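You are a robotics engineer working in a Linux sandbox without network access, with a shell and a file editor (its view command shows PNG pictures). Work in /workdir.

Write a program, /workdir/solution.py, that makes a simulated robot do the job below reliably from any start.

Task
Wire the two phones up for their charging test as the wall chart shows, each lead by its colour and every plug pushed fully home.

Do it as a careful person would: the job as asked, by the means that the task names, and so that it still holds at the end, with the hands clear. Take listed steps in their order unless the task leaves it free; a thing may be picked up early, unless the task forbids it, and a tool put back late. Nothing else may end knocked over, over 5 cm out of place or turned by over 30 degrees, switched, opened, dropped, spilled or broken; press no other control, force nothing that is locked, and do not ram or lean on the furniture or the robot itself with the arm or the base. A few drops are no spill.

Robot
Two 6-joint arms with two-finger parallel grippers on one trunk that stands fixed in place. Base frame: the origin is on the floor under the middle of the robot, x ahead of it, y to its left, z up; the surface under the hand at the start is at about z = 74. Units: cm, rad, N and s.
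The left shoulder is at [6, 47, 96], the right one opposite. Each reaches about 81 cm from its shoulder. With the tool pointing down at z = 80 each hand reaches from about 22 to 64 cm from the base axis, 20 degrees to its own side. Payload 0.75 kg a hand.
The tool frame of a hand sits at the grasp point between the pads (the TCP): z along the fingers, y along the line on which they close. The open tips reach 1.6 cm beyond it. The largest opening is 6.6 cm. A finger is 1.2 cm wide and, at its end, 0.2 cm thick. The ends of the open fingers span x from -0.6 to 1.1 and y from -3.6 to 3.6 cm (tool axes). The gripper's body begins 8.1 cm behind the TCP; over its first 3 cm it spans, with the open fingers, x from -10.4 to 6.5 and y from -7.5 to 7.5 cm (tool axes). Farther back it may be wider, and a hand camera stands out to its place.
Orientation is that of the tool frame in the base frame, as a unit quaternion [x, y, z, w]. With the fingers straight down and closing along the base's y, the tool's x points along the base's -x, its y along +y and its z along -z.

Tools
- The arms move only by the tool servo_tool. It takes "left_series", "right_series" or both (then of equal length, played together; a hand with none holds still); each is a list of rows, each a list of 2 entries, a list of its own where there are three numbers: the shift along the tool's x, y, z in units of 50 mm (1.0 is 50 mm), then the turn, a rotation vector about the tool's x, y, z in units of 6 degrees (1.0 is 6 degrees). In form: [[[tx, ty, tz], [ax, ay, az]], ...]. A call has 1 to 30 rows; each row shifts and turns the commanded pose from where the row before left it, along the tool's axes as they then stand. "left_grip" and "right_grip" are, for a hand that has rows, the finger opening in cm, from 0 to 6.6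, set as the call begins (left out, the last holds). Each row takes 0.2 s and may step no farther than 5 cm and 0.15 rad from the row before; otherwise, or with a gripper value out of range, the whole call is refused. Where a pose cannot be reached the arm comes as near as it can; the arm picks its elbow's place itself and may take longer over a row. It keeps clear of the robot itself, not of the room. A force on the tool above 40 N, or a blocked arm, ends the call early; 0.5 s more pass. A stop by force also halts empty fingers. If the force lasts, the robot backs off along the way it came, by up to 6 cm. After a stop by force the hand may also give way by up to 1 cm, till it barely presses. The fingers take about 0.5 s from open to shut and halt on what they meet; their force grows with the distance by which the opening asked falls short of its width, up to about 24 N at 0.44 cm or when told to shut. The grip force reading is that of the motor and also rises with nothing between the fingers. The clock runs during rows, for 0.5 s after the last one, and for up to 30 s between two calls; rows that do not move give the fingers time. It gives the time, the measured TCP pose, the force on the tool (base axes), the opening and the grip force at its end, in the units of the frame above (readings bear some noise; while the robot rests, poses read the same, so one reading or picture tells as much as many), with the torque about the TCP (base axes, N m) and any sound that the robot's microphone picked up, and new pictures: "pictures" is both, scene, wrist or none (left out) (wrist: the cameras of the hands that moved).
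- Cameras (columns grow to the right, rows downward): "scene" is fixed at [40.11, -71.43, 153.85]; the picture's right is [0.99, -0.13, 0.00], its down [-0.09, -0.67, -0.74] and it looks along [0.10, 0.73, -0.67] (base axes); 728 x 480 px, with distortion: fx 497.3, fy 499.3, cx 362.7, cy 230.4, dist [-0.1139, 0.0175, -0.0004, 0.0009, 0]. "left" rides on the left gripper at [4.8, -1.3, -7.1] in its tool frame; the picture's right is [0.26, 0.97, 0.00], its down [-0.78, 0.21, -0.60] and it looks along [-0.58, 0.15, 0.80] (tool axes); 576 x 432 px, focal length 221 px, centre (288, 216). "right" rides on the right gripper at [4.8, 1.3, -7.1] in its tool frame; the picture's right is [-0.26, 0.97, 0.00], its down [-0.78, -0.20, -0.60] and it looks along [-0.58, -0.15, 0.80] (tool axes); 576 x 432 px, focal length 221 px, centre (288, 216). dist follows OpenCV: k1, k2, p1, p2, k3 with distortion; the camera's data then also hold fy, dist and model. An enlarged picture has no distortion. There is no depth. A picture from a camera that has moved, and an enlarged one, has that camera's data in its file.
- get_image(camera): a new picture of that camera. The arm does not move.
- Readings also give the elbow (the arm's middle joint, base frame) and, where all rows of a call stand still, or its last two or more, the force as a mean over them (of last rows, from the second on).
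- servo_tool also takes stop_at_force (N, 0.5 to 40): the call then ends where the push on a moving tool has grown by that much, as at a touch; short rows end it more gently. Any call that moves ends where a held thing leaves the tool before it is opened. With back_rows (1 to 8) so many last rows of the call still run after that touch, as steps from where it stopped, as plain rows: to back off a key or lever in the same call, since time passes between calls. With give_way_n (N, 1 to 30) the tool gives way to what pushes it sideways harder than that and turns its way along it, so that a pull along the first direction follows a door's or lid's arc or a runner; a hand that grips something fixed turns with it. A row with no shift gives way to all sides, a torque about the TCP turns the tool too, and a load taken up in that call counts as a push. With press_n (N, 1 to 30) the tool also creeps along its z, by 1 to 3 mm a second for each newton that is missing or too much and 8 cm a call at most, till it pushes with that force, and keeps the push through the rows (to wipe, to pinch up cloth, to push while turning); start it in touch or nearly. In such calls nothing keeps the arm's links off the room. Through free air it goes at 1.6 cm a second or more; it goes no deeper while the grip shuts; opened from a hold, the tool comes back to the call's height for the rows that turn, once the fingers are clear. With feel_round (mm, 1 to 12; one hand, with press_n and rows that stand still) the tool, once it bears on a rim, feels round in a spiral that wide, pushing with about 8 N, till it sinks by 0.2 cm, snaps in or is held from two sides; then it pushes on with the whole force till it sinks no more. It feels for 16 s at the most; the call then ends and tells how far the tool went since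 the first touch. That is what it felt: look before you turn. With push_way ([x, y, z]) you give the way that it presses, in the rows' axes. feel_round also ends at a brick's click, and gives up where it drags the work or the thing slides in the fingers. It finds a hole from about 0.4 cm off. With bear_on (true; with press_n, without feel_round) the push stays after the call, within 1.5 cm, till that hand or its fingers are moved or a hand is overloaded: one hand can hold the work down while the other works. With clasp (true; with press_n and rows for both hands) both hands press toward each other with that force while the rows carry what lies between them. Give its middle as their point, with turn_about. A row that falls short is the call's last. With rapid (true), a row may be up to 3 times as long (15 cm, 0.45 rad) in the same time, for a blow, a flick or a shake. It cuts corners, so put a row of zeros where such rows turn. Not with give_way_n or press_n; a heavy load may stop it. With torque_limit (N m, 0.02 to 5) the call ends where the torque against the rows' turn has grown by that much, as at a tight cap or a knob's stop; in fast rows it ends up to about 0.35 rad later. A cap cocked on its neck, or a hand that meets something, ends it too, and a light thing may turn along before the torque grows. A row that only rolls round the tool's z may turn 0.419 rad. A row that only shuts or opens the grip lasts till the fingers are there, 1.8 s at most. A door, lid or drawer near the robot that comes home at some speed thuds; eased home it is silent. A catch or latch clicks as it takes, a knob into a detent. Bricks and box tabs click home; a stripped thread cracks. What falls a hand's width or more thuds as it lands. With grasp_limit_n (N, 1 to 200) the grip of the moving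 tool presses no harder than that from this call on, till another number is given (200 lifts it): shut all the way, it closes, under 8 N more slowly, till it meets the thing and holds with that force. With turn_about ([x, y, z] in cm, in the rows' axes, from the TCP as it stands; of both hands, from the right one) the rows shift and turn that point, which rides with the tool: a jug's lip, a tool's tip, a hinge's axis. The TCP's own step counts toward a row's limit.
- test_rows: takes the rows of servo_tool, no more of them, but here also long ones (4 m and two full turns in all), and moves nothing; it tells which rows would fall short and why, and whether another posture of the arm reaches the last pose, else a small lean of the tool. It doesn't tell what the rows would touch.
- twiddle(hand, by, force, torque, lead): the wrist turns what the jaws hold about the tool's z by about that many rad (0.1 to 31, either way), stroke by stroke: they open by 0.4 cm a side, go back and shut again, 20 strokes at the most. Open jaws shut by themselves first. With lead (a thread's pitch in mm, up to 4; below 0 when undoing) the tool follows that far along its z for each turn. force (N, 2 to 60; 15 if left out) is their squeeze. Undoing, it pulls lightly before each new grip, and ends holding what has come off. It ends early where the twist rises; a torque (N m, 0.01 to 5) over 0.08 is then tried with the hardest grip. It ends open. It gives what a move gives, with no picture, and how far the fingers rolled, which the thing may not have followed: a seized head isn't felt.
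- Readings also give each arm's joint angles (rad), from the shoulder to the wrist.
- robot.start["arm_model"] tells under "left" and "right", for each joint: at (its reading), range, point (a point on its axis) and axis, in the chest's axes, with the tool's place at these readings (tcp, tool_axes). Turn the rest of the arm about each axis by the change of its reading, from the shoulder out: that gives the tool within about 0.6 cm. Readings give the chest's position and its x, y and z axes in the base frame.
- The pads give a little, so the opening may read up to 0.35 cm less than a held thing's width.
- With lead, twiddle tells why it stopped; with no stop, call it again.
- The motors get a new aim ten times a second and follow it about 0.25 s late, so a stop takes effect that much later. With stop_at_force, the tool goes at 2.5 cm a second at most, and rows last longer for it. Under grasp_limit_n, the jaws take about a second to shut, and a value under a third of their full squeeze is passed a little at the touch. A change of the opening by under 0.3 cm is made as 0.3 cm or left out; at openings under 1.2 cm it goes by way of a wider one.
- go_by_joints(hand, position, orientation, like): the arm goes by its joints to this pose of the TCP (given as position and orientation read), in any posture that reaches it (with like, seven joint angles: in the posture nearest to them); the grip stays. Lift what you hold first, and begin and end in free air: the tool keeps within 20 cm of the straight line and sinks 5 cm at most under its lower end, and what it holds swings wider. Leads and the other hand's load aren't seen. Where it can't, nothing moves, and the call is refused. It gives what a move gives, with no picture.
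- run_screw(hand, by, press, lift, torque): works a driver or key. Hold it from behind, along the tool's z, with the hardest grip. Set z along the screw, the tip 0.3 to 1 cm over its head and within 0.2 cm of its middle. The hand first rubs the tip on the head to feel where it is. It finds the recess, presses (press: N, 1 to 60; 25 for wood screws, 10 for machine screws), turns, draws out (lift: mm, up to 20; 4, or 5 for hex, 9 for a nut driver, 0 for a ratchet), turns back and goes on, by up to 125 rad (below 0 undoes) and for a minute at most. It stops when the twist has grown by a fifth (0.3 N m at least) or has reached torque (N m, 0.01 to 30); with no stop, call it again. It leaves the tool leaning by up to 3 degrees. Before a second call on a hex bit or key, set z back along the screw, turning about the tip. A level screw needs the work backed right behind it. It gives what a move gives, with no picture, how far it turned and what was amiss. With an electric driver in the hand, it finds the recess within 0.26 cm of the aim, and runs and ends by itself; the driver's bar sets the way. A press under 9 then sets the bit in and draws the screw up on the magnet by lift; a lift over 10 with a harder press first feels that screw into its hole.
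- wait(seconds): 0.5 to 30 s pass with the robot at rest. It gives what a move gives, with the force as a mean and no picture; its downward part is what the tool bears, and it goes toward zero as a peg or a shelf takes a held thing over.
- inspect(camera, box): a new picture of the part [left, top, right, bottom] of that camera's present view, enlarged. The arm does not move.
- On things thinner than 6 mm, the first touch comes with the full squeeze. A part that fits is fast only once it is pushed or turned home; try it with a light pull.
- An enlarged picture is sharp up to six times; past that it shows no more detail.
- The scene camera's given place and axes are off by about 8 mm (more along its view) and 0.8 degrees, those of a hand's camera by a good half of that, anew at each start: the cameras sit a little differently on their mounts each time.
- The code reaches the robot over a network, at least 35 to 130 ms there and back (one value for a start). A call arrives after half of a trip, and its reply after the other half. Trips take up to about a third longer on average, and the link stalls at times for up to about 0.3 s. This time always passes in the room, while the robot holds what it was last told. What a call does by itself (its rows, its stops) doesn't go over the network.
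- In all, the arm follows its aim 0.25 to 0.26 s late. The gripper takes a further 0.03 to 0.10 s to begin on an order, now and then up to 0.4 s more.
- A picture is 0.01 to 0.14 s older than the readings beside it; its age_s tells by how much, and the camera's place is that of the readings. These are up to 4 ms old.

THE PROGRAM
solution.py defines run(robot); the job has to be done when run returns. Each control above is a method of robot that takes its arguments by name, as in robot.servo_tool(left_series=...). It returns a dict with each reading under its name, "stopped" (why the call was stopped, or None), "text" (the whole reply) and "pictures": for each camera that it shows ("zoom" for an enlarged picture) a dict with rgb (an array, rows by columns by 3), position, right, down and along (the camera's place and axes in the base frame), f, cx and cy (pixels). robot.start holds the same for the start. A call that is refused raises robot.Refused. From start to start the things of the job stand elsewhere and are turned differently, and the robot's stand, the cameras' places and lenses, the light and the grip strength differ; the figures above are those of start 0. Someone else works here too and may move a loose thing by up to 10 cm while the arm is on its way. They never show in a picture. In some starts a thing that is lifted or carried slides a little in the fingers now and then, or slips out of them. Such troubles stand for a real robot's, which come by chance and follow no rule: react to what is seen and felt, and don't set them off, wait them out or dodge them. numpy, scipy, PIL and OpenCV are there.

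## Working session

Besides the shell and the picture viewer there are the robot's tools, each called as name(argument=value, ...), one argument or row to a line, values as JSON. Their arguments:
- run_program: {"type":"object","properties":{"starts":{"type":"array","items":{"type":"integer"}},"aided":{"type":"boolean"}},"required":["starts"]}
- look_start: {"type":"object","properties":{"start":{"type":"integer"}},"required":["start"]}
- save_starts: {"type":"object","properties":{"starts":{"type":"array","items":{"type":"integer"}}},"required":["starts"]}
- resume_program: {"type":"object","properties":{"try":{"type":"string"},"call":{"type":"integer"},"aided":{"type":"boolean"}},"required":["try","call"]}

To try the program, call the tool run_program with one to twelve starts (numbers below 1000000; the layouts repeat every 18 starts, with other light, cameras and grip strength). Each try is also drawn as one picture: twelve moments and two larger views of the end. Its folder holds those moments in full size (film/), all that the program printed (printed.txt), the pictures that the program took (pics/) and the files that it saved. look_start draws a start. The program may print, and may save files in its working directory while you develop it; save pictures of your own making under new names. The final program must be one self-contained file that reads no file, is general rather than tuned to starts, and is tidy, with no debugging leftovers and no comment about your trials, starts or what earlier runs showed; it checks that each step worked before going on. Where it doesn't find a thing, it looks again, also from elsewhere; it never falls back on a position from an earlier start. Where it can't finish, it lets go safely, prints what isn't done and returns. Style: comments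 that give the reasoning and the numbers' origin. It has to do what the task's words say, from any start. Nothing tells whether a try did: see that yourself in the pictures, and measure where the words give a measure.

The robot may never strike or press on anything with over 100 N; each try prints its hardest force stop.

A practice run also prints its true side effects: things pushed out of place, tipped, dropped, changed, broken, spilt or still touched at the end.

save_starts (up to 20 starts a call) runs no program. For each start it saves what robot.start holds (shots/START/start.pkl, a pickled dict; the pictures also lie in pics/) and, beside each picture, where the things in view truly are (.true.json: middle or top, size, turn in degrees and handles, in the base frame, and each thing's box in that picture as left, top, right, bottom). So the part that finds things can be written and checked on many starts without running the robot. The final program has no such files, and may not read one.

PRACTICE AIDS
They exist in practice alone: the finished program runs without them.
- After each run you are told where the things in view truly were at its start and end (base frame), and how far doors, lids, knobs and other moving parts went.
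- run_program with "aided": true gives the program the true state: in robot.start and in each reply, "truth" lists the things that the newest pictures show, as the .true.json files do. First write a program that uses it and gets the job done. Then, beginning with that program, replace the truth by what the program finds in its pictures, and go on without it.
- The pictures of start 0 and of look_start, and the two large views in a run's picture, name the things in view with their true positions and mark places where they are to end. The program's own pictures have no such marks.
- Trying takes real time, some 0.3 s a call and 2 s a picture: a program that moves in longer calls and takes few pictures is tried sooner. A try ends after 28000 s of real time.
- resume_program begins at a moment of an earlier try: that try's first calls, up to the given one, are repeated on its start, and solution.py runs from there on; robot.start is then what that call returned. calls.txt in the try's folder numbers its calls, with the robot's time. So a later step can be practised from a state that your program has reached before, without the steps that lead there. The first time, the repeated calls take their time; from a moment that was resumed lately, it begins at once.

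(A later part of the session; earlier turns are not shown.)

```bash
cd /workdir; cat src/40_arm.py src/35_finding.py
```

```text
# ---------------------------------------------------------------------------
# The arms.
# ---------------------------------------------------------------------------

JOINTS = [0, 1, 3, 4, 5, 6]  # the third of the seven readings belongs to no joint
FULL_OPEN = 6.6
STILL = [[0.0, 0.0, 0.0], [0.0, 0.0, 0.0]]
# N m per rad: force readings against the joints' lag, with the tool held fast.
STIFFNESS = np.array([77.0, 210.0, 160.0, 50.0, 95.0, 12.0])
# Friction leaves a joint 5 to 15 mrad behind its command. A run-up of three
# times that is sure to take up the lag from one side.
RUN_UP = np.array([0.02, 0.045, 0.045, 0.02, 0.025, 0.025])


def camera_pose(picture):
    axes = np.column_stack([picture["right"], picture["down"], picture["along"]])
    return pose(picture["position"], Rotation.from_matrix(axes).as_matrix())


class Chain:
    """An arm's kinematics, from robot.start["arm_model"]."""

    def __init__(self, start, side):
        model = start["arm_model"][side]
        chest = pose(start["chest position"], np.transpose(start["chest axes"]))
        self.at = np.array(model["at"])[JOINTS]
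        self.limits = np.array(model["range"])[JOINTS]
        self.points = carry(chest, model["point"])[JOINTS]
        self.axes = unit(np.array(model["axis"])[JOINTS] @ chest[:3, :3].T)
        self.tool = chest @ pose(model["tcp"], Rotation.from_matrix(np.transpose(model["tool_axes"])).as_matrix())

    def forward(self, angles):
        """The tool's pose, and how it shifts and turns (base axes) with each joint."""
        turns = Rotation.from_rotvec(self.axes * (angles - self.at)[:, None]).as_matrix()
        moved, points, axes = np.eye(4), [], []
        for point, axis, matrix in zip(self.points, self.axes, turns):
            points.append(carry(moved, point))
            axes.append(moved[:3, :3] @ axis)
            moved = moved @ pose(point - matrix @ point, matrix)
        tool = moved @ self.tool
        return tool, np.vstack([np.cross(axes, tool[:3, 3] - np.array(points)).T, np.transpose(axes)])

    def solve(self, target, angles):
        """Joint angles near `angles` that give the target, or None."""
        scale = np.array([1, 1, 1, 20, 20, 20.0])  # a radian counts like the hand's length
        for _ in range(40):
            tool, rates = self.forward(angles)
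            miss = difference(tool, target) * scale
            if np.abs(miss).max() < 0.005:
                return angles
            rates = rates * scale[:, None]
            step = np.linalg.solve(rates.T @ rates + 0.02 * np.eye(6), rates.T @ miss)
            angles = angles + step * min(1.0, 0.3 / np.abs(step).max())
        return None

    def posture(self, target, near):
        """Joint angles for the target with the wrist bent as at the start, or None.

        The same pose can be had with the forearm spun half round and the
        wrist bent the other way. Keeping to one of the two, the wrist never
        has to pass through straight, where the arm cannot follow.
        """
        angles = self.solve(target, near)
        if angles is None:
            return None
        if angles[4] < 0:
            angles = angles * (1, 1, 1, 1, -1, 1) + (0, 0, 0, np.pi, 0, np.pi)
        return self.solve(target, (angles + np.pi) % (2 * np.pi) - np.pi)

    def ease(self, angles):
        """1 for a posture well off the joints' limits, the stretched elbow and the straight wrist; 0 or less at them."""
        if angles is None:
            return 0.0
        room = np.minimum(angles - self.limits[:, 0], self.limits[:, 1] - angles).min()
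        return min(1.0, (room - 0.05) / 0.25, (angles[2] - 0.3) / 0.5, (angles[4] - 0.1) / 0.3)

    def glide(self, start, end, step):
        """Poses between two postures: the TCP goes straight, and the wrist's joints turn evenly."""
        first, last = (self.forward(angles)[0][:3, 3] for angles in (start, end))
        count = int(np.ceil(max(np.linalg.norm(last - first) / step, np.abs(end - start).max() / 0.16)))
        freedom = np.array([1, 1, 1, 0.02, 0.02, 0])
        poses = []
        for share in np.arange(1, count) / max(count, 1):
            angles = start + share * (end - start)
            for _ in range(3):
                tool, rates = self.forward(angles)
                rates = rates[:3] * freedom
                miss = first + share * (last - first) - tool[:3, 3]
                angles = angles + freedom * (rates.T @ np.linalg.solve(rates @ rates.T + np.eye(3), miss))
            poses.append(self.forward(angles)[0])
        return poses


def difference(start, end):
    """Shift and turn from one pose to another, in base axes."""
    return np.r_[end[:3, 3] - start[:3, 3], Rotation.from_matrix(end[:3, :3] @ start[:3, :3].T).as_rotvec()]


def displaced(start, six):
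    return pose(start[:3, 3] + six[:3], Rotation.from_rotvec(six[3:]).as_matrix() @ start[:3, :3])


def route(start, targets, step):
    """Poses on the straight ways from target to target, at most `step` cm and 0.14 rad apart."""
    poses = [start]
    for target in targets:
        last, way = poses[-1], difference(poses[-1], target)
        count = int(np.ceil(max(np.linalg.norm(way[:3]) / step, np.linalg.norm(way[3:]) / 0.14, 1)))
        poses += [displaced(last, way * (k + 1) / count) for k in range(count)]
    return poses[1:]


class Setback(Exception):
    """A step did not work; the text says which."""


class Arm:
    """One arm with its camera. `aim` is the commanded pose, `tool` the measured one."""

    def __init__(self, robot, side):
        self.robot, self.side = robot, side
        self.chain = Chain(robot.start, side)
        self.read(robot.start)
        self.aim = self.tool
        self.told_mount = inverse(self.tool) @ camera_pose(robot.start["pictures"][side])
        self.mount = self.told_mount
        self.mend = np.eye(4)  # what the readings are known to be off by, as long as the arm stays where it is
        self.twin = None  # the other arm
        self.sounds = []

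    def read(self, reply):
        side = self.side
        self.tool = pose(reply[side + "_position"], Rotation.from_quat(reply[side + "_orientation"]).as_matrix())
        self.angles = np.array(reply[side + "_joint angles"])[JOINTS]
        self.load = np.r_[reply.get(side + "_mean force", reply[side + "_wrist_force"]), reply[side + "_torque"]]
        self.opening = reply[side + "_grip_width"]

    def play(self, poses, grip=None, rest=0):
        """Command these poses, and then `rest` rows that stand still. True if it ran to its end."""
        rows, last, self.mend = [], self.aim, np.eye(4)
        for target in route(last, poses, 4.5):
            step = twist(inverse(last) @ target)
            rows.append([(step[:3] / 5.0).tolist(), (np.degrees(step[3:]) / 6.0).tolist()])
            last = target
        rows += [STILL] * rest
        options = {} if grip is None else {self.side + "_grip": float(grip)}
        for first in range(0, len(rows), 30):
            try:
                reply = self.robot.servo_tool(**{self.side + "_series": rows[first:first + 30]}, **options)
            except self.robot.Refused as refusal:
                raise Setback(f"a move was refused ({refusal})") from refusal
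            self.read(reply)
            self.twin.read(reply)
            self.sounds += [text for text in reply["text"].splitlines() if text.startswith("heard")]
            if reply["stopped"] or "out of reach" in reply["text"]:
                # A stop makes both arms forget their aims.
                self.aim, self.twin.aim = self.tool, self.twin.tool
                return False
        self.aim = last
        # In free air the tool stays within 1.5 cm of its aim. If not, the reckoning of the aim has slipped.
        if np.linalg.norm(self.load[:3]) < 7:
            pulling = self.sprung(self.tool, -self.load)
            if np.linalg.norm(difference(pulling, self.aim)[:3]) > 2.0:
                note(self, "RESYNC", difference(pulling, self.aim)[:3])  #dev
                self.aim = pulling
        return True

    def move(self, *targets, step=1.5, **options):
        """Short straight moves, `step` cm a row."""
        return self.play(route(self.aim, targets, step), **options)

    def travel(self, *targets, step=3.5, **options):
        """Long moves through free air, in which the hand may turn a lot."""
        poses, angles = [], self.chain.solve(self.aim, self.angles)
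        for target in targets:
            goal = self.chain.posture(target, self.angles if angles is None else angles)
            if angles is None or goal is None:
                poses += route((poses or [self.aim])[-1], [target], step)
            else:
                poses += self.chain.glide(angles, goal, step) + [target]
            angles = goal
        return self.play(poses, **options)

    def joints_for(self, target):
        angles = self.chain.solve(target, self.angles)
        if angles is None:
            raise Setback("the place is out of reach")
        return angles

    def arrive(self, aim, way, distance):
        """Come to `aim` along the direction `way`, from `distance` cm before it.

        Each joint comes briskly and always from the same side. Its lag is then
        the same each time, to a millimetre at the tool, and so an error that
        was seen after one arrival can be taken off the next aim. Joints that
        the way itself hardly turns get a run-up, which is over by halfway.
        """
        angles = self.joints_for(aim)
        travel = np.linalg.solve(self.chain.forward(angles)[1], np.r_[way * distance, 0, 0, 0])
        extra = np.sign(travel) * np.maximum(RUN_UP - 0.6 * np.abs(travel), 0)
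        poses = [self.chain.forward(angles - travel * left - extra * run_up)[0]
                 for left, run_up in ((1, 1), (1, 1), (0.8, 0.5), (0.6, 0.1), (0.4, 0), (0.2, 0))]
        return self.move(*poses, aim, step=2.5, rest=3)

    def sprung(self, aim, wrench):
        """The aim at which the soft joints press with `wrench` (N, N m) more than at `aim`.

        A plain step ahead would press mostly along the arm, not along the step.
        """
        angles = self.chain.solve(aim, self.angles)
        if angles is None:
            raise Setback("the place is out of reach")
        torques = self.chain.forward(self.angles)[1].T @ (wrench * (0.01, 0.01, 0.01, 1, 1, 1))
        return self.chain.forward(angles + torques / STIFFNESS)[0]

    def wrench(self, point, force):
        """A force at a point, as force and torque about the TCP."""
        return np.r_[force, np.cross(point - self.tool[:3, 3], force) / 100.0]

    def relax(self):
        """Stop pressing, so that the hand does not spring when it comes free."""
        for _ in range(3):
            if np.linalg.norm(self.load[:3]) > 5:
                self.move(self.sprung(self.aim, self.load), rest=2)

    def view_of(self, picture):
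        return View(picture, self.mend @ camera_pose(picture) @ inverse(self.told_mount), self.mount, self.opening)

    def picture(self):
        return self.robot.get_image(camera=self.side)["pictures"][self.side]

    def look_at(self, points, margin=0.0):
        """An enlarged picture that holds these points, and `margin` cm round them."""
        whole = self.robot.start["pictures"][self.side]
        view = View(whole, self.mend @ self.tool, self.mount, self.opening)
        points = np.reshape(points, (-1, 3))
        pixels = view.pixels(points)
        border = margin * view.f / np.linalg.norm(points - view.eye, axis=1).min()
        zoom = np.clip(np.min(view.size / (np.ptp(pixels, axis=0) + 2 * border + 1)), 1.0, 6.0)
        if zoom < 1.1:
            return self.view_of(self.picture())
        half = np.ceil(view.size[0] / zoom / 8) * np.array([4, 3])
        middle = np.round(np.clip((pixels.min(0) + pixels.max(0)) / 2, half, view.size - half))
        box = [int(value) for value in np.r_[middle - half, middle + half]]
        return self.view_of(self.robot.inspect(camera=self.side, box=box)["pictures"]["zoom"])

    def calibrate(self, picture):
        """Find where the camera truly sits, from the fingers in its picture."""
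        view = View(picture, np.eye(4), self.told_mount, self.opening)
        outline = finger_outline(self.opening)
        # The mount is off by some millimetres: try shifts of up to 1.3 cm, then fit.
        steps = np.arange(-1.3, 1.31, 0.1)
        shifts = np.stack(np.meshgrid(steps, steps, steps[::2]), -1).reshape(-1, 1, 3)
        pixels, normals = normals_in(view, outline.points + shifts, outline.tangents)
        level = np.log(cv2.GaussianBlur(view.rgb.mean(2), (0, 0), 1.5) + 10)
        contrast = sample(level, pixels + 2.5 * normals) - sample(level, pixels - 2.5 * normals)
        best = pose(shifts[np.clip(contrast, -0.5, 0.5).sum(1).argmax(), 0])
        fit = fit_outline(view, lambda *_: outline, best, spread(0.5, 0.35), 0.25)
        self.mount = inverse(fit.pose) @ self.told_mount



# ---------------------------------------------------------------------------
# Finding things roughly, by their colours.
# ---------------------------------------------------------------------------


def ramp(values, zero, one):
    return np.clip((values - zero) / (one - zero), 0, 1).astype(np.float32)


def colour_maps(view):
    """How surely each pixel has each colour, from 0 to 1.

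    Colours are taken relative to the green mat, which cancels the camera's
    cast and exposure. In logs of r / g and b / g, greys lie 0.25 and 0.15
    above the mat; white is 0.5 lighter than it and black 0.6 darker.
    """
    logs = np.log(cv2.GaussianBlur(view.rgb, (0, 0), 0.6) + 4.0)
    redness, blueness, light = logs[..., 0] - logs[..., 1], logs[..., 2] - logs[..., 1], logs[..., 1]
    mat = (redness < -0.03) & (blueness < 0.0) & (redness + blueness < -0.25) & (light > np.log(40))
    if mat.sum() > 200:
        redness, blueness, light = (plane - np.median(plane[mat]) for plane in (redness, blueness, light))
        # Sunlight falls on parts of the mat, so lightness is taken against the mat close by.
        light = light - cv2.blur(light * mat, (41, 41)) / (cv2.blur(mat.astype(np.float32), (41, 41)) + 0.2)
    red = ramp(redness, 0.55, 0.9) * ramp(blueness, -0.5, -0.2)
    blue = ramp(blueness - 0.5 * redness, 0.25, 0.6) * ramp(light, -1.3, -0.9)
    yellow = ramp(blueness, -0.3, -0.6) * ramp(redness, 0.15, 0.3)
    plain = (1 - red) * (1 - blue) * (1 - yellow)
    grey = plain * ramp(redness + blueness, 0.12, 0.26)
    return {"red": red, "blue": blue, "yellow": yellow, "mat": plain - grey,
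            "white": grey * ramp(light, -0.2, 0.05), "black": grey * ramp(light, -0.1, -0.35)}


def open_view(view):
    """1 where the picture is not taken up by the fingers, else 0."""
    columns, rows = np.meshgrid(*(np.arange(1.5, size, 4) for size in view.size))
    points = view.eye + 40.0 * unit(view.rays(np.c_[columns.ravel(), rows.ravel()]))
    free = ~view.behind_fingers(points, 0.1).reshape(rows.shape)
    return cv2.resize(free.astype(np.float32), tuple(int(size) for size in view.size))


# Places on and before each device, with the colour that shows there.
DEVICE_COLOURS = {
    "meter": [("yellow", spots(0, np.linspace(-9, 9, 8), (1.3, 2.5))),
              ("yellow", spots((0.5, 6, 12), (-9, 0, 9), 9.6)),
              ("black", spots(0, (-7, -4.3, -1.5, 1.5, 4.3, 7), 7.34)),
              ("mat", spots((-2.5, -1), np.linspace(-11, 11, 8), 0))],
    "supply": [("white", spots(0, (-5.2, 0, 5.2), (1.4, 2.6, 4.5, 7.3))),
               ("black", spots(0, (-4.2, -1.4, 1.4, 4.2), (9.8, 12.3))),
               ("red", spots(0, (-3.5, -2.5), (3.7, 4.3))),
               ("mat", spots((-2.5, -1), np.linspace(-7, 7, 6), 0))],
    "holder": [("white", spots(0, (2.5, 3.5, 4.5, 6.5, 7.5, 8.5), (3.8, 4.4))),
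               ("blue", spots(0, (-2.5, -3.5, -4.5, -6.5, -7.5, -8.5), (3.8, 4.4))),
               ("black", spots((2.5, 5), (-7.5, -5.5, -3.5, 3.5, 5.5, 7.5), 4.7)),
               ("mat", spots((-2.5, -1), np.linspace(-10, 10, 6), 0))],
}


def rough_device(view, name):
    """The device's likeliest place on the bench, trying all to a centimetre and 5 degrees."""
    colours, free = colour_maps(view), open_view(view)
    places = spots(np.arange(36, 72.0), np.arange(-52, 52.0), TABLE)[:, None]
    best, found = -1.0, None
    for degrees in range(-40, 41, 5):
        score = 0.0
        for colour, points in DEVICE_COLOURS[name]:
            pixels = view.pixels(places + carry(turn("z", degrees), points))
            # A hidden spot speaks neither for nor against.
            seen = sample(free, pixels) * view.inside(pixels, 0)
            score = score + np.mean(seen * sample(colours[colour], pixels) + 0.25 * (1 - seen), axis=1)
        if score.max() > best:
            best, found = score.max(), upright(*places[score.argmax(), 0], degrees)
    return found


def plug_stencil(degrees, cell):
    """Weights that answer to a plug seen from above: body and cord, and nothing round its nose."""
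    steps = np.arange(-24, 25) * cell
    x, y = np.meshgrid(steps, steps, indexing="ij")
    along, across, _ = np.moveaxis(carry(turn("z", -degrees), np.dstack([x, y, 0 * x])), -1, 0)
    across = np.abs(across)
    parts = ((0.75, (np.abs(along) < 1.15) & (across < 0.52)),
             (0.25, (along < -1.5) & (along > -3.2) & (across < 0.2)),
             (-0.35, (along > 2.0) & (along < 3.4) & (across < 0.9)),
             (-0.35, (np.abs(along) < 1.5) & (across > 1.4) & (across < 1.9)),
             (-0.3, (along < -2.2) & (along > -3.2) & (across > 0.7) & (across < 1.3)))
    return sum(weight * part / part.sum() for weight, part in parts).astype(np.float32)


class Plan:
    """A whole picture's colours, redrawn as a plan of the bench."""

    CELL = 0.15

    def __init__(self, view):
        self.view = view
        self.points = np.stack(np.meshgrid(np.arange(16, 68, self.CELL), np.arange(-58, 58, self.CELL),
                                           [TABLE + 0.5], indexing="ij"), -1)[:, :, 0]
        pixels = view.pixels(self.points)
        seen = sample(open_view(view), pixels) * view.inside(pixels, 0)
        self.colours = {name: (sample(plane, pixels) * seen).astype(np.float32)
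                        for name, plane in colour_maps(view).items()}

    def plugs(self, colour, solids):
        """Poses (of the body's middle) where a loose plug of that colour may lie, likeliest first.

        `solids` are (face planes, pose) of known things: what shows there is no loose plug.
        """
        headings = np.arange(-180, 180, 10)
        answers = np.array([cv2.filter2D(self.colours[colour], -1, plug_stencil(degrees, self.CELL))
                            for degrees in headings])
        score = answers.max(0) * ramp(cv2.blur(self.colours["mat"], (35, 35)), 0.15, 0.45)
        peaks = (score >= cv2.dilate(score, np.ones((13, 13)))) & (score > (0.5 if colour == "black" else 0.62))
        found = []
        for i, j in sorted(np.argwhere(peaks), key=lambda peak: -score[tuple(peak)]):
            if not any(self.view.behind(self.points[i, j][None], solid, where)[0] for solid, where in solids):
                found.append(upright(*self.points[i, j], headings[answers[:, i, j].argmax()]))
        return found

    def room(self, points):
        """For each point, how far (cm) the mat is seen to be bare all round it."""
        bare = (cv2.blur(self.colours["mat"], (3, 3)) > 0.6).astype(np.uint8)
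        cells = (points[None, :, 1::-1] - self.points[0, 0, 1::-1]) / self.CELL
        return sample(cv2.distanceTransform(bare, cv2.DIST_L2, 5), cells)[0] * self.CELL



def crowded(view, shape, where):
    """Does another cord lie where the fingers would come down beside this plug, or on it?"""
    asides = np.linspace(0.25, 0.95, 5) + shape.width / 2
    points = carry(where, spots(np.linspace(-0.4 - shape.length, -0.2, 16), np.r_[asides, -asides], 0))
    points = points[~view.behind(points, shape.solids["body"], where, 0.15) & ~view.behind_fingers(points)]
    bare = sample(colour_maps(view)["mat"], view.pixels(points)[None]) > 0.4 if len(points) else True
    return np.mean(bare) < 0.95 or overlaid(view, shape, where)


def overlaid(view, shape, where):
    """Does a cord lie across the plug? Its top is of one colour; light and shade vary that by 0.2 (logs) at most."""
    points = carry(where, spots(np.linspace(0.25 - shape.length, -0.3, 12), np.linspace(-0.3, 0.3, 7) * shape.width,
                                shape.height / 2))
    points = points[~view.behind_fingers(points, 0.05) & ~view.behind(points, shape.solids["sleeve"], where, 0.05)]
    if len(points) < 20:
        return False
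    logs = np.log(sample(cv2.GaussianBlur(view.rgb, (0, 0), 2), view.pixels(points)[None])[0] + 12)
    logs -= np.median(logs, axis=0)
    return np.percentile(np.abs(logs - 0.6 * logs.mean(1, keepdims=True)).max(1), 85) > 0.36
```

```bash
cd /workdir; cat src/10_geom.py src/20_view.py src/30_shapes.py
```

```text
import cv2
import numpy as np
from scipy.ndimage import gaussian_filter1d
from scipy.spatial import ConvexHull
from scipy.spatial.transform import Rotation

# ---------------------------------------------------------------------------
# Poses: 4 x 4 matrices, lengths in cm.
# ---------------------------------------------------------------------------


def pose(position=(0, 0, 0), axes=None):
    matrix = np.eye(4)
    matrix[:3, 3] = position
    if axes is not None:
        matrix[:3, :3] = axes
    return matrix


def shift(x=0.0, y=0.0, z=0.0):
    return pose((x, y, z))


def turn(axis, degrees):
    return pose(axes=Rotation.from_euler(axis, degrees, degrees=True).as_matrix())


def inverse(matrix):
    axes = matrix[:3, :3].T
    return pose(-axes @ matrix[:3, 3], axes)


def carry(matrix, points):
    return np.asarray(points, float) @ matrix[:3, :3].T + matrix[:3, 3]


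def carry_all(matrices, points):
    """A list of points as each of many poses carries it."""
    return points @ np.swapaxes(matrices[..., :3, :3], -1, -2) + matrices[..., None, :3, 3]


def twist(matrix):
    """A small pose as six numbers: its shift and its rotation vector."""
    return np.r_[matrix[:3, 3], Rotation.from_matrix(matrix[:3, :3]).as_rotvec()]


def untwist(six):
    return pose(six[:3], Rotation.from_rotvec(six[3:]).as_matrix())


def heading(matrix):
    """Direction of a frame's x axis seen from above, in degrees."""
    return float(np.degrees(np.arctan2(matrix[1, 0], matrix[0, 0])))


def upright(x, y, z, degrees):
    return shift(x, y, z) @ turn("z", degrees)


def nearest(points, others):
    """For each point, how far off the nearest of the others is, seen from above."""
    return np.linalg.norm(points[..., None, :2] - others[:, :2], axis=-1).min(-1)


def hand_axes(pitch):
    """Tool axes with the fingers pointing along +x, `pitch` degrees downward."""
    return turn("y", 90.0 + pitch)


def unit(vectors):
    return vectors / (np.linalg.norm(vectors, axis=-1, keepdims=True) + 1e-12)


def spots(xs, ys, zs):
    """All points with one of these x, one of these y and one of these z."""
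    return np.stack(np.meshgrid(xs, ys, zs), -1).reshape(-1, 3).astype(float)


def spread(cm, degrees):
    """Standard deviations of a pose along and about its own axes."""
    return np.r_[np.broadcast_to(cm, 3), np.radians(np.broadcast_to(degrees, 3))]


# ---------------------------------------------------------------------------
# Pictures, and fitting a known shape to their edges.
# ---------------------------------------------------------------------------

# Weights on (r, g, b) whose sum is higher inside an outline than outside it.
DARKER = (-0.33, -0.34, -0.33)
BRIGHTER = (0.33, 0.34, 0.33)
LESS_GREEN = (0.0, -1.0, 0.0)
MORE_RED = (1.0, 0.0, 0.0)
REDDER = (0.8, -0.8, 0.0)
BLUER = (-0.7, -0.2, 0.9)
MORE_BLUE = (0.0, 0.0, 1.0)


class View:
    """A picture from a hand camera, with the poses of camera and tool."""

    def __init__(self, picture, tool, mount, opening):
        self.rgb = np.asarray(picture["rgb"], np.float32)
        self.f = picture["f"]
        # The given centre counts from the picture's corner, arrays from a pixel's middle.
        self.centre = np.array([picture["cx"], picture["cy"]]) - 0.5
        self.size = np.array(self.rgb.shape[1::-1])
        self.tool = tool
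        self.camera = tool @ mount
        self.eye = self.camera[:3, 3]
        self.opening = opening

    def pixels(self, points):
        local = (np.asarray(points, float) - self.eye) @ self.camera[:3, :3]
        return self.centre + self.f * local[..., :2] / np.maximum(local[..., 2:], 0.1)

    def rays(self, pixels):
        flat = (np.asarray(pixels, float) - self.centre) / self.f
        return np.concatenate([flat, np.ones_like(flat[..., :1])], -1) @ self.camera[:3, :3].T

    def inside(self, pixels, margin=3):
        return np.all((pixels > margin) & (pixels < self.size - 1 - margin), axis=-1)

    def behind(self, points, solid, where, margin=0.0):
        """Which points does a convex solid (its face planes, posed at `where`) hide?"""
        back = inverse(where)
        start = solid[:, :3] @ carry(back, self.eye) + solid[:, 3] - margin
        slope = carry(back, points) @ solid[:, :3].T + solid[:, 3] - margin - start
        with np.errstate(divide="ignore", invalid="ignore"):
            crossing = -start / slope
        enter = np.where(slope < 0, crossing, 0.0).max(-1)
        leave = np.where(slope > 0, crossing, 1.0).min(-1)
        return enter < np.minimum(leave, 1.0)

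    def behind_fingers(self, points, margin=0.08):
        hidden = np.zeros(len(points), bool)
        for side in (-1, 1):
            where = self.tool @ shift(y=side * self.opening / 2)
            for solid in FINGER_SOLIDS[side]:
                hidden |= self.behind(points, solid, where, margin)
        return hidden

    def over_fingers(self, points, margin=0.08):
        """Which points show in the picture where a finger is, before it or behind it?"""
        return self.behind_fingers(self.eye + 40.0 * unit(points - self.eye), margin)


class Outline:
    """Points on a thing's edges, in its own frame.

    Each has the edge's direction (the inside lies to its left, as the camera
    sees it), colour weights that tell inside from outside, and a part name.
    """

    def __init__(self, points, tangents, weights, part):
        self.points = np.asarray(points, float).reshape(-1, 3)
        self.tangents = np.broadcast_to(tangents, self.points.shape)
        self.weights = np.broadcast_to(weights, self.points.shape)
        self.parts = np.broadcast_to(part, len(self.points))

    def __add__(self, other):
        return Outline(*(np.concatenate([a, b]) for a, b in zip(self.columns(), other.columns())))

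    def __getitem__(self, chosen):
        return Outline(*(column[chosen] for column in self.columns()))

    def columns(self):
        return self.points, self.tangents, self.weights, self.parts


def line(start, end, count, weights, part, span=(0.06, 0.94)):
    start, end = np.array(start, float), np.array(end, float)
    along = np.linspace(*span, count)[:, None]
    return Outline(start + along * (end - start), unit(end - start), weights, part)


def rectangle(y, z, width, height, counts, weights, part):
    """A rectangle about (y, z) on a front, which is the plane x = 0 seen from -x."""
    corners = [(0, y + a * width / 2, z + b * height / 2) for a, b in ((1, -1), (-1, -1), (-1, 1), (1, 1))]
    sides = [line(corners[k], corners[(k + 1) % 4], counts[k % 2], weights, part, (0.12, 0.88))
             for k in range(4)]
    return sum(sides[1:], sides[0])


def circle(y, z, radius, count, weights, part):
    angle = np.arange(count) * 2 * np.pi / count
    zero = np.zeros(count)
    return Outline(np.c_[zero, y - radius * np.cos(angle), z + radius * np.sin(angle)],
                   np.c_[zero, np.sin(angle), np.cos(angle)], weights, part)


def normals_in(view, points, tangents):
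    """Pixels of edge points, and the direction in the picture that leads outside."""
    pixels = view.pixels(points)
    along = unit(view.pixels(points + 0.01 * tangents) - pixels)
    return pixels, np.stack([-along[..., 1], along[..., 0]], -1)


def sample(image, pixels):
    """Values of an image at a 2-D array of pixel places."""
    return cv2.remap(image, np.asarray(pixels, np.float32), None, cv2.INTER_LINEAR,
                     borderMode=cv2.BORDER_REPLICATE)


def find_edges(view, pixels, normals, weights, reach, any_colour=False):
    """Along each normal, the offset of the likeliest edge, and whether there is one.

    With `any_colour`, a step of any other kind than the expected one also counts, though less.
    """
    offsets = np.arange(-reach - 3, reach + 3.01, 0.5)
    across = pixels[:, None] + offsets[None, :, None] * normals[:, None]
    sideways = normals[:, None, ::-1] * (1, -1)
    profile = sum(sample(view.rgb, across + k * sideways) for k in (-1.5, -0.5, 0.5, 1.5)) / 4
    slopes = gaussian_filter1d(profile, 2.2, axis=1, order=1, mode="nearest")
    slope = np.einsum("nsk,nk->ns", slopes, weights)
    if any_colour:
        slope = np.minimum(slope, -0.6 * np.linalg.norm(slopes, axis=2))
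    # Scaled so that a sharp step gives its height as a share of the local brightness.
    level = gaussian_filter1d(profile.max(2), 5, axis=1, mode="nearest").mean(1, keepdims=True)
    step = -6.5 * slope / (level + 15)
    peak = np.zeros(step.shape, bool)
    peak[:, 4:-4] = (step[:, 4:-4] >= step[:, 3:-5]) & (step[:, 4:-4] > step[:, 5:-3])
    peak &= step > 0.09
    merit = np.where(peak, np.sqrt(np.abs(step)) * np.exp(-0.5 * (offsets / reach) ** 2), 0)
    best = np.clip(merit.argmax(1), 1, len(offsets) - 2)
    before, top, after = (step[np.arange(len(best)), best + k] for k in (-1, 0, 1))
    fraction = np.clip(0.5 * (before - after) / (before - 2 * top + after - 1e-9), -1, 1)
    return offsets[best] + 0.5 * fraction, merit.max(1) > 0


class Fit:
    """A fitted pose, with the count and the share of the edge points that agree with it."""

    def __init__(self, where, agree):
        self.pose = where
        self.count = int(agree.sum())
        self.share = self.count / max(1, len(agree))


def slide_outline(view, outline_of, guess, reach, step, depths=(0,), turns=(0,)):
    """The pose near `guess` whose outline best meets the picture's edges, by trying all.

    It is shifted across the line of sight by up to `reach` in steps of `step`,
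    along it by each of `depths` (all cm), and turned about its z by `turns` (degrees).
    """
    outline = outline_of(view, guess)
    outline = outline[view.inside(view.pixels(carry(guess, outline.points)), -60)]
    if len(outline.points) < 5:
        return guess
    outline = outline[::1 + len(outline.points) // 100]
    sight = carry(guess, outline.points).mean(0) - view.eye
    right = unit(np.cross(sight, (0.01, 0, 1)))
    steps = np.arange(-round(reach / step), round(reach / step) + 1) * step
    shifts = spots(steps, steps, depths) @ np.array([right, np.cross(unit(sight), right), unit(sight)])
    width = max(1.5, step * view.f / np.linalg.norm(sight))
    image = cv2.GaussianBlur(view.rgb, (0, 0), width / 2)
    best, found = -np.inf, guess
    for degrees in turns:
        where = guess @ turn("z", degrees)
        points = carry(where, outline.points)
        normals = normals_in(view, points, outline.tangents @ where[:3, :3].T)[1]
        pixels = view.pixels(points + shifts[:, None])
        inner, outer = sample(image, pixels - width * normals), sample(image, pixels + width * normals)
        contrast = np.sum((inner - outer) * outline.weights, 2) / (np.maximum(inner, outer).max(2) + 15)
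        score = np.sum(np.clip(contrast, -0.25, 0.25) * view.inside(pixels), axis=1)
        # Along parallel edges all shifts score alike: there the guess should stand.
        score -= 0.5 * np.linalg.norm(shifts, axis=1) / reach
        if score.max() > best:
            best, found = score.max(), pose(shifts[score.argmax()]) @ where
    return found


def fit_outline(view, outline_of, guess, deviation, reach, any_colour=False):
    """Move a thing from `guess` till its outline lies on the picture's edges.

    outline_of(view, pose) gives the edge points that can be seen. `deviation`
    says how well the guess is trusted; `reach` (cm) is how far from the
    outline edges are sought at first. It then shrinks to about two pixels.
    """
    where = guess
    for stage in (1.0, 0.6, 0.35, 0.2, 0.1, 0.0):
        outline = outline_of(view, where)
        outline = outline[view.inside(view.pixels(carry(where, outline.points)))]
        if not len(outline.points):
            return Fit(guess, np.array([], bool))
        points = carry(where, outline.points)
        pixels, normals = normals_in(view, points, outline.tangents @ where[:3, :3].T)
        span = max(2.5, stage * reach * view.f / np.median(np.linalg.norm(points - view.eye, axis=1)))
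        offsets, found = find_edges(view, pixels, normals, outline.weights, span, any_colour)
        targets = pixels + offsets[:, None] * normals
        for _ in range(4):
            misses = np.sum((targets - view.pixels(carry(where, outline.points))) * normals, 1)
            rates = miss_rates(view, where, outline.points, normals)
            # Cauchy weights drop stray edges. Neighbouring points err alike,
            # so each counts as if it were good to a pixel or so only.
            scale = max(0.6, span / 4)
            trust = found / (1 + (misses / scale) ** 2) / (2 * scale) ** 2
            information = np.diag(deviation ** -2.0) + (rates.T * trust) @ rates
            pull = rates.T @ (trust * misses) - twist(inverse(guess) @ where) / deviation ** 2
            where = where @ untwist(np.linalg.solve(information, pull))
    return Fit(where, found & (np.abs(misses) < 1.2))


def miss_rates(view, where, points, normals):
    """How fast each point moves along its normal (px) as the thing shifts and turns."""
    local = inverse(view.camera) @ where
    seen = carry(local, points)
    depth = np.maximum(seen[:, 2:], 0.1)
    gradient = np.c_[normals, -np.sum(normals * seen[:, :2], 1, keepdims=True) / depth] * view.f / depth
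    gradient = gradient @ local[:3, :3]
    return np.c_[gradient, np.cross(points, gradient)]


# ---------------------------------------------------------------------------
# The shapes of the fingers, plugs and devices. The sizes were measured by
# fitting these same shapes to enlarged pictures from several sides.
# ---------------------------------------------------------------------------

TABLE = 74.0

# A finger in tool axes, y counted outward from the pad. Its end is an edge
# along x; from there it widens and leans outward up to a round knuckle.
FINGER_NEAR, FINGER_FAR = (0.78, 0.0, 1.6), (-0.19, -0.01, 1.59)
FINGER_OUTER, FINGER_BACK, FINGER_SIDE = (0.78, 0.23, 1.6), (-2.66, 0.69, -5.21), (1.82, 2.43, -3.51)
FINGER_BLADE = [FINGER_NEAR, FINGER_FAR, FINGER_OUTER, (-0.19, 0.23, 1.59), FINGER_BACK, FINGER_SIDE,
                (1.9, 0.52, -3.7), (-2.66, 2.6, -5.21)]
FINGER_KNUCKLE = [(x, y, z) for y in (0.62, 2.6) for x, z in
                  ((1.9, -3.7), (2.75, -4.3), (3.0, -5.2), (2.4, -6.2), (2.4, -8.0), (-2.7, -8.0), (-2.7, -5.3))]
FINGER_SOLIDS = {side: [ConvexHull(np.multiply(corners, (1, side, 1))).equations
                        for corners in (FINGER_BLADE, FINGER_KNUCKLE)] for side in (-1, 1)}


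def finger_outline(opening):
    """The straight edges of both fingers near their ends, in tool axes."""
    pieces = []
    for side in (-1, 1):
        for start, end, count, span in ((FINGER_OUTER, FINGER_SIDE, 14, (0.04, 0.6)),
                                        (FINGER_FAR, FINGER_NEAR, 6, (0.2, 0.8)),
                                        (FINGER_BACK, FINGER_FAR, 18, (0.35, 0.96))):
            start, end = (np.multiply(np.add(p, (0, opening / 2, 0)), (1, side, 1)) for p in (start, end))
            piece = line(start, end, count, DARKER, "finger", span)
            piece.tangents = piece.tangents * -side
            pieces.append(piece)
    return sum(pieces[1:], pieces[0])


def rounded_section(x, width, height, radius):
    angles = (np.repeat(np.arange(4), 4) + np.tile(np.linspace(0, 1, 4), 4)) * np.pi / 2
    corners = np.repeat([(1, 1), (-1, 1), (-1, -1), (1, -1)], 4, axis=0)
    middle = corners * (width / 2 - radius, height / 2 - radius)
    return np.c_[np.full(16, x), middle + radius * np.c_[np.cos(angles), np.sin(angles)]]


class PlugShape:
    """A plug: a rounded body, a metal tip before it and a sleeve on the cord behind.

    Its frame lies in the middle of the shoulder, which meets the device when
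    the plug is home; x points to the tip and y along the body's width.
    """

    SLEEVE = 0.9
    BEVEL = 0.04

    def __init__(self, name, length, width, height, radius, tip, tip_width, tip_height):
        self.name, self.length, self.width, self.height, self.tip = name, length, width, height, tip
        self.round = tip_width == tip_height
        edge = self.BEVEL
        body = [rounded_section(x, width - 2 * less, height - 2 * less, radius - less)
                for x, less in ((0, edge), (-edge, 0), (edge - length, 0), (-length, edge))]
        metal = [rounded_section(x, tip_width - less, tip_height - less,
                                 0.499 * (tip_width - less) if self.round else 0.01)
                 for x, less in ((0, 0), (tip - 0.2, 0), (tip, 0.45 * tip_height))]
        sleeve = [rounded_section(x, size, size, 0.499 * size)
                  for x, size in ((-length, 0.73), (-length - self.SLEEVE, 0.53))]
        self.corners = {"body": np.vstack(body), "tip": np.vstack(metal), "sleeve": np.vstack(sleeve)}
        self.solids = {part: ConvexHull(corners).equations for part, corners in self.corners.items()}
        self.box = spots((-length - self.SLEEVE, tip), (-width / 2, width / 2), (-height / 2, height / 2))

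    def outline(self, view, where, weights):
        """The silhouette of body and sleeve. The metal mirrors its surroundings and is left out."""
        pieces = []
        for part in ("body", "sleeve"):
            corners = self.corners[part]
            pixels = view.pixels(carry(where, corners))
            ring = cv2.convexHull(pixels.astype(np.float32), returnPoints=False)[::-1, 0]
            if len(ring) < 3:
                continue
            # Points evenly spaced round the silhouette, as the picture shows it.
            ring = np.r_[ring, ring[0]]
            run = np.r_[0, np.cumsum(np.linalg.norm(np.diff(pixels[ring], axis=0), axis=1) + 1e-6)]
            places = np.linspace(0, run[-1], 90 if part == "body" else 36, endpoint=False)
            index = np.searchsorted(run, places, side="right") - 1
            start, end = corners[ring[index]], corners[ring[index + 1]]
            points = start + ((places - run[index]) / np.diff(run)[index])[:, None] * (end - start)
            far = view.eye + 200.0 * unit(carry(where, points) - view.eye)
            other = self.solids["sleeve" if part == "body" else "body"]
            keep = ~view.behind(far, other, where, 0.03) & ~view.behind(far, self.cord(), where)
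            keep &= ~view.behind(carry(where, points), self.solids["tip"], where, -0.02)
            names = np.where(points[:, 0] > -0.1, "shoulder", part)
            pieces.append(Outline(points, unit(end - start), weights, names)[keep])
        return sum(pieces, Outline([], (1, 0, 0), weights, "body"))

    def cord(self):
        """Face planes of the first centimetre of cord, 0.4 cm thick, behind the sleeve."""
        back = self.length + self.SLEEVE
        return np.array([(1, 0, 0, back), (-1, 0, 0, -back - 1.0), (0, 1, 0, -0.21), (0, -1, 0, -0.21),
                         (0, 0, 1, -0.21), (0, 0, -1, -0.21)], float)


BANANA = PlugShape("banana", 2.8, 1.1, 1.1, 0.23, 1.6, 0.4, 0.4)
WIDE = PlugShape("wide USB", 2.7, 1.7, 0.96, 0.21, 0.9, 1.2, 0.45)
SMALL = PlugShape("small USB", 2.4, 1.3, 0.81, 0.18, 0.65, 0.84, 0.27)

PLUG_WEIGHTS = {"black": LESS_GREEN, "red": REDDER, "blue": BLUER, "white": MORE_BLUE}

# A device's frame lies on the table under the middle of its front, with x
# pointing into the device and z up. Sockets are given as (y, z) on the front.
SOCKETS = {
    "supply": {"MINUS": (3.0, 4.0), "PLUS": (-3.0, 4.0)},
    "meter": {"MINUS": (7.6, 4.0), "PLUS": (3.04, 4.0), "OUT A": (-2.85, 4.0), "OUT B": (-7.6, 4.0)},
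    "holder": {"white phone": (5.5, 4.0), "blue phone": (-5.5, 4.0)},
}


# Depth, half width and height of each device.
DEVICE_SIZES = {"supply": (19.6, 6.3, 15.0), "meter": (14.0, 10.0, 9.6), "holder": (15.2, 11.0, 4.7)}


def box_solid(low, high):
    return np.c_[np.vstack([np.eye(3), -np.eye(3)]), np.r_[np.negative(high), low]]


DEVICE_BOXES = {name: [box_solid((0, -half, 0), (depth, half, height))]
                for name, (depth, half, height) in DEVICE_SIZES.items()}
# The supply's two knobs stand out above its sockets, and must not be touched.
DEVICE_BOXES["supply"] += [box_solid((-1.3, y - 0.9, 6.4), (0, y + 0.9, 8.2)) for y in (-3, 3)]


def banana_socket(y, z, name):
    return circle(y, z, 0.75, 24, LESS_GREEN, name) + circle(y, z, 0.24, 8, DARKER, name)


def meter_outline():
    outline = line((0.1, 10, 0.55), (0.1, -10, 0.55), 30, MORE_RED, "case")
    for name, (y, z) in SOCKETS["meter"].items():
        outline += (rectangle(y, z, 1.33, 0.57, (8, 4), DARKER, name) if name.startswith("OUT")
                    else banana_socket(y, z, name))
    for y in (4.3, -4.3):
        outline += rectangle(y, 7.34, 7.6, 1.82, (12, 4), DARKER, "display")
    return outline


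def supply_outline():
    corners = [(0, 6.1, 14.8), (0, 6.1, 0.6), (0, -6.1, 0.6), (0, -6.1, 14.8)]
    outline = rectangle(0, 9.8, 10.0, 2.0, (12, 4), DARKER, "display")
    outline += rectangle(0, 12.32, 10.0, 2.2, (12, 4), DARKER, "display")
    for start, end in zip(corners, corners[1:]):
        outline += line(start, end, 20, BRIGHTER, "case")
    for name, (y, z) in SOCKETS["supply"].items():
        outline += banana_socket(y, z, name)
    return outline


def holder_outline():
    # The base is taken at the shine on its top edge: its foot is lost in its shadow.
    outline = line((0.63, 10.9, 1.32), (0.63, -10.9, 1.32), 30, BRIGHTER, "case")
    outline += line((3.4, 10.9, 1.37), (0.7, 10.9, 1.37), 6, LESS_GREEN, "case")
    outline += line((0.7, -10.9, 1.37), (3.4, -10.9, 1.37), 6, LESS_GREEN, "case")
    for (name, (y, z)), weights in zip(SOCKETS["holder"].items(), (BRIGHTER, BLUER)):
        outline += rectangle(y, z, 0.96, 0.36, (8, 4), DARKER, name)
        outline += line((0, y + 2.6, 3.41), (0, y - 2.6, 3.41), 14, weights, "case")
        screen = [(0.43, y + 3.34, 4.71), (0.43, y - 3.34, 4.71), (14.75, y - 3.34, 4.71), (14.75, y + 3.34, 4.71)]
        for k, count in enumerate((14, 14, 8, 14)):
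            outline += line(screen[k], screen[(k + 1) % 4], count, np.negative(weights), "display", (0.1, 0.9))
    return outline


DEVICE_OUTLINES = {"meter": meter_outline(), "supply": supply_outline(), "holder": holder_outline()}
```

```bash
cd /workdir; for f in dev.py sm.sh dv.py lg.py tx.py tt.py tw.py build.sh final.sh; do echo "=== $f"; cat tools/$f; done; ls runs | tail -8; ls runs/027_start0 | head -20
```

```text
=== dev.py

# ---- dev only ----
import pickle, sys
np.set_printoptions(precision=2, suppress=True, linewidth=170)
class Log:
    def __init__(self,robot):
        self.r=robot; self.start=robot.start; self.Refused=robot.Refused
        self.f=open('log.pkl','wb'); self.n=0; self.truth={}
        self._put('start',{},robot.start)
    def _put(self,name,kw,rep):
        d={k:v for k,v in rep.items() if k!='pictures'}
        if rep.get('truth'): self.truth=rep['truth']
        d['pictures']={c:{a:(b if a!='rgb' else cv2.imencode('.png',b)[1]) for a,b in p.items()} for c,p in (rep.get('pictures') or {}).items()}
        for p in (rep.get('pictures') or {}).values(): p['call']=self.n
        pickle.dump((self.n,name,kw,d),self.f); self.f.flush()
    def __getattr__(self,name):
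        def call(**kw):
            dump_state(self.n)
            rep=getattr(self.r,name)(**kw); self.n+=1; self._put(name,kw,rep)
            odd=[l for l in rep.get('text','').split('\n') if l and not l.startswith(('left_','right_','chest','clock','left joints','right joints')) and 'times; it has' not in l and name=='servo_tool']
            odd=[l[:110] for l in odd if not l.startswith('stops so far')]
            if odd and LOGF: print(f'   [{self.n}]',odd,file=LOGF,flush=True)
            return rep
        return call
_vinit=View.__init__
def _vi(self,picture,*a):
    _vinit(self,picture,*a); self.call=picture.get('call',-1)
View.__init__=_vi
def draw(view,outline,where,im=None):
    im=view.rgb.astype('u1').copy() if im is None else im
    if not len(outline.points): return im
    px,nr=normals_in(view,carry(where,outline.points),outline.tangents@where[:3,:3].T)
    ok=view.inside(px)
    if not ok.any(): return im
    off,found=find_edges(view,px[ok],nr[ok],outline.weights[ok],2.5)
    for u,o,f in zip(px[ok],off,found):
        cv2.circle(im,(int(u[0]*16),int(u[1]*16)),18,(0,255,255) if f and abs(o)<1.2 else (255,0,255),-1,cv2.LINE_AA,4)
    return im
_fit=fit_outline
DRAWN={}
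def fit_outline(view,outline_of,*a,**k):
    f=_fit(view,outline_of,*a,**k); f.dbg=([view],outline_of); return f
def keep(f,tag=''):
    views,outline_of=f.dbg
    for v in views:
        im=DRAWN[v.call]=draw(v,outline_of(v,f.pose),f.pose,DRAWN.get(v.call)); 
        import os; os.makedirs('dbg',exist_ok=True); cv2.imwrite(f'dbg/{v.call:04d}.jpg',im[...,::-1],[1,92])
def six(T):
    t=twist(T); return f'{t[:3]} {np.degrees(t[3:]).round(1)}'
def resumed(robot,run):
    """dev: make a resumed robot.start look like a full start"""
    import glob
    first=pickle.load(open(glob.glob(f'/workdir/runs/{run:03d}_*')[0]+'/log.pkl','rb'))[3]
    for p in first['pictures'].values(): p['rgb']=cv2.imdecode(p['rgb'],1)
    now=dict(robot.start); robot=Log(robot); robot.start=first
    arms={h:Arm(robot,h) for h in('left','right')}
    for h,a in arms.items(): a.calibrate(first['pictures'][h]); a.read(now); a.aim=a.tool
    return robot,arms
LOGF=None
def note(arm,*a):
    global LOGF
    LOGF=LOGF or open('notes.txt','w')
    print(arm.robot.n,arm.side[0].upper(),*[round(x,2) if isinstance(x,float) else x for x in a],file=LOGF,flush=True)
def finish(robot):
    robot.get_image(camera='scene')

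JOB=None; STATEF=None
_jinit=Job.__init__
def _ji(self,robot):
    global JOB
    _jinit(self,robot); JOB=self
Job.__init__=_ji
def dump_state(n,path='states.pkl'):
    global STATEF
    if JOB is None: return
    STATEF=STATEF or open(path,'wb')
    pickle.dump((n,[{k:v for k,v in h.__dict__.items() if k not in('robot','chain','reply','twin','ends')} for h in JOB.hands],[(e.home,e.roll,e.hand and e.hand.side,e.pitch,e.moves) for e in JOB.ends]),STATEF); STATEF.flush()
def resume_job(robot,run,call):
    import glob
    d=glob.glob(f'/workdir/runs/{run:03d}_*')[0]
    first=pickle.load(open(d+'/log.pkl','rb'))[3]
    for p in first['pictures'].values(): p['rgb']=cv2.imdecode(p['rgb'],1)
    now=dict(robot.start); robot=Log(robot); robot.start=first
    job=Job(robot); f=open(d+'/states.pkl','rb')
    while True:
        n,hs,homes=pickle.load(f)
        if n==call: break
    for h,st in zip(job.hands,hs): h.__dict__.update(st); h.read(now)
    for e,o in zip(job.ends,homes): e.home,e.roll,side,e.pitch,e.moves=o; e.hand=side and job.hands[side=='right']
    return robot,job
def tr(robot,*keys):
    return [(t['name'][:11],t['centre'],t.get('yaw'),t.get('tilt')) for t in robot.truth if any(k in t['name'] for k in keys) and 'lead' not in t['name']]
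=== sm.sh
#!/bin/bash
# sm.sh RUN START [pattern]: short summary of a try
grep -E "${3:-PLAN|ASIDE|SETBACK|\[[0-9]+\] \[.(stop|heard: [^s])|lost|opening|True$}" /workdir/runs/$(printf %03d $1)_start$2/notes.txt | grep -v loose | sed -e "s/banana plug into//; s/USB plug into//; s/'//g; s/  */ /g" | cut -c1-130
=== dv.py
import sys,glob; sys.path.insert(0,'/workdir/tools'); from mont import mont
d=glob.glob(f'/workdir/runs/{int(sys.argv[1]):03d}_*')[0]; fs=[]
for a in sys.argv[4:]:
    lo,hi=(map(int,a.split('-')) if '-' in a else (int(a),int(a)))
    fs+=[f for f in sorted(glob.glob(d+'/dbg/*.jpg')) if lo<=int(f[-8:-4])<=hi]
mont(fs,'/workdir/view/a.png',int(sys.argv[2]),float(sys.argv[3]),[f[-8:-4] for f in fs])
=== lg.py
import pickle, glob, numpy as np, json
from PIL import Image
def load(d):
    out=[]
    with open(d+'/log.pkl','rb') as f:
        while True:
            try: out.append(pickle.load(f))
            except (EOFError,pickle.UnpicklingError): break
    return out
def pic(d,n,cam=None):
    f=glob.glob(f'{d}/pics/{n:03d}_{cam or "*"}.png')[0]
    c=json.load(open(f[:-4]+'.json'))
    c={k:(np.array(v) if isinstance(v,list) else v) for k,v in c.items()}
    c['rgb']=np.array(Image.open(f).convert('RGB'))
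    return c
import cv2
def getpic(L,n,cam=None):
    P=L[n][3]['pictures']; c=dict(P[cam] if cam else list(P.values())[0])
    c['rgb']=cv2.imdecode(c['rgb'],1); return c
if __name__=='__main__':
    import sys; from mont import mont
    L=load(glob.glob(f'runs/{int(sys.argv[1]):03d}_*')[0]); ims=[];lab=[]
    for a in sys.argv[4:]:
        lo,hi=(map(int,a.split('-')) if '-' in a else (int(a),int(a)))
        for n in range(lo,min(hi+1,len(L))):
            for c in L[n][3]['pictures']: ims.append(getpic(L,n,c)['rgb']); lab.append(f'{n} {c}')
    mont(ims,'view/a.png',int(sys.argv[2]),float(sys.argv[3]),lab)
=== tx.py
import sys; sys.path.insert(0,'/workdir/tools'); from lg import load
import glob; L=load(glob.glob(f'/workdir/runs/{int(sys.argv[1]):03d}_*')[0]); want=[int(a) for a in sys.argv[2:]]
for r in (L.values() if isinstance(L,dict) else L):
    n,name,kw,d=r if len(r)==4 else (None,)*4
    t=[l for l in d.get('text','').split('\n') if l and not l.startswith(('left_','right_','chest','clock','left joints','right joints')) and 'times; it has' not in l]
    if n in want: print(n,name,{k:(v if 'series' not in k else len(v)) for k,v in kw.items()},t)
    elif not want and any('heard' in l for l in t): print(n,[l for l in t if 'heard' in l])
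=== tt.py
import sys,glob; sys.path.insert(0,'/workdir/tools'); from lg import load
L=load(glob.glob(f'/workdir/runs/{int(sys.argv[1]):03d}_*')[0]); keys=sys.argv[2].split(','); want=[int(a) for a in sys.argv[3:]]
for n,name,kw,d in L:
    if n in want:
        T=d.get('truth') or []
        if isinstance(T,dict): T=T.get('things',sum(([v] if isinstance(v,dict) else v for v in T.values()),[]))
        print(n,[(t['name'][:12],t['centre'],t.get('yaw'),t.get('tilt')) for t in T if any(k in t['name'] for k in keys) and 'lead' not in t['name']])
=== tw.py
"""tw.py RUN key : print the truth of things whose name holds key, whenever it changes"""
import sys,glob; sys.path.insert(0,'/workdir/tools'); from lg import load
import numpy as np
L=load(glob.glob(f'/workdir/runs/{int(sys.argv[1]):03d}_*')[0]); key=sys.argv[2]; last={}
for n,name,kw,d in L:
    for t in d.get('truth') or []:
        if key in t['name'] and 'lead' not in t['name']:
            v=np.r_[t['centre'],(t.get('yaw') or 0)/10,(t.get('tilt') or 0)/10]
            if t['name'] not in last or np.abs(v-last[t['name']]).max()>float(sys.argv[3]) if len(sys.argv)>3 else 0.15:
                print(n,t['name'][:20],t['centre'],t.get('yaw'),t.get('tilt')); last[t['name']]=v
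=== build.sh
#!/bin/bash
cd /workdir; cat src/[0-9]*.py tools/dev.py "$@" > solution.py
python3 -m py_compile solution.py
=== final.sh
#!/bin/bash
cd /workdir; cat src/[0-9]*.py | grep -v '#dev$' > ${1:-solution.py}; python3 -m py_compile ${1:-solution.py}; python3 tools/lint.py ${1:-solution.py}
023_start0
024_start0
025_start0
026_start0
027_start0
027_start1
027_start14
027_start5
calls.txt
dbg
film
film.png
log.pkl
notes.txt
pics
printed.txt
solution.py
states.pkl
```

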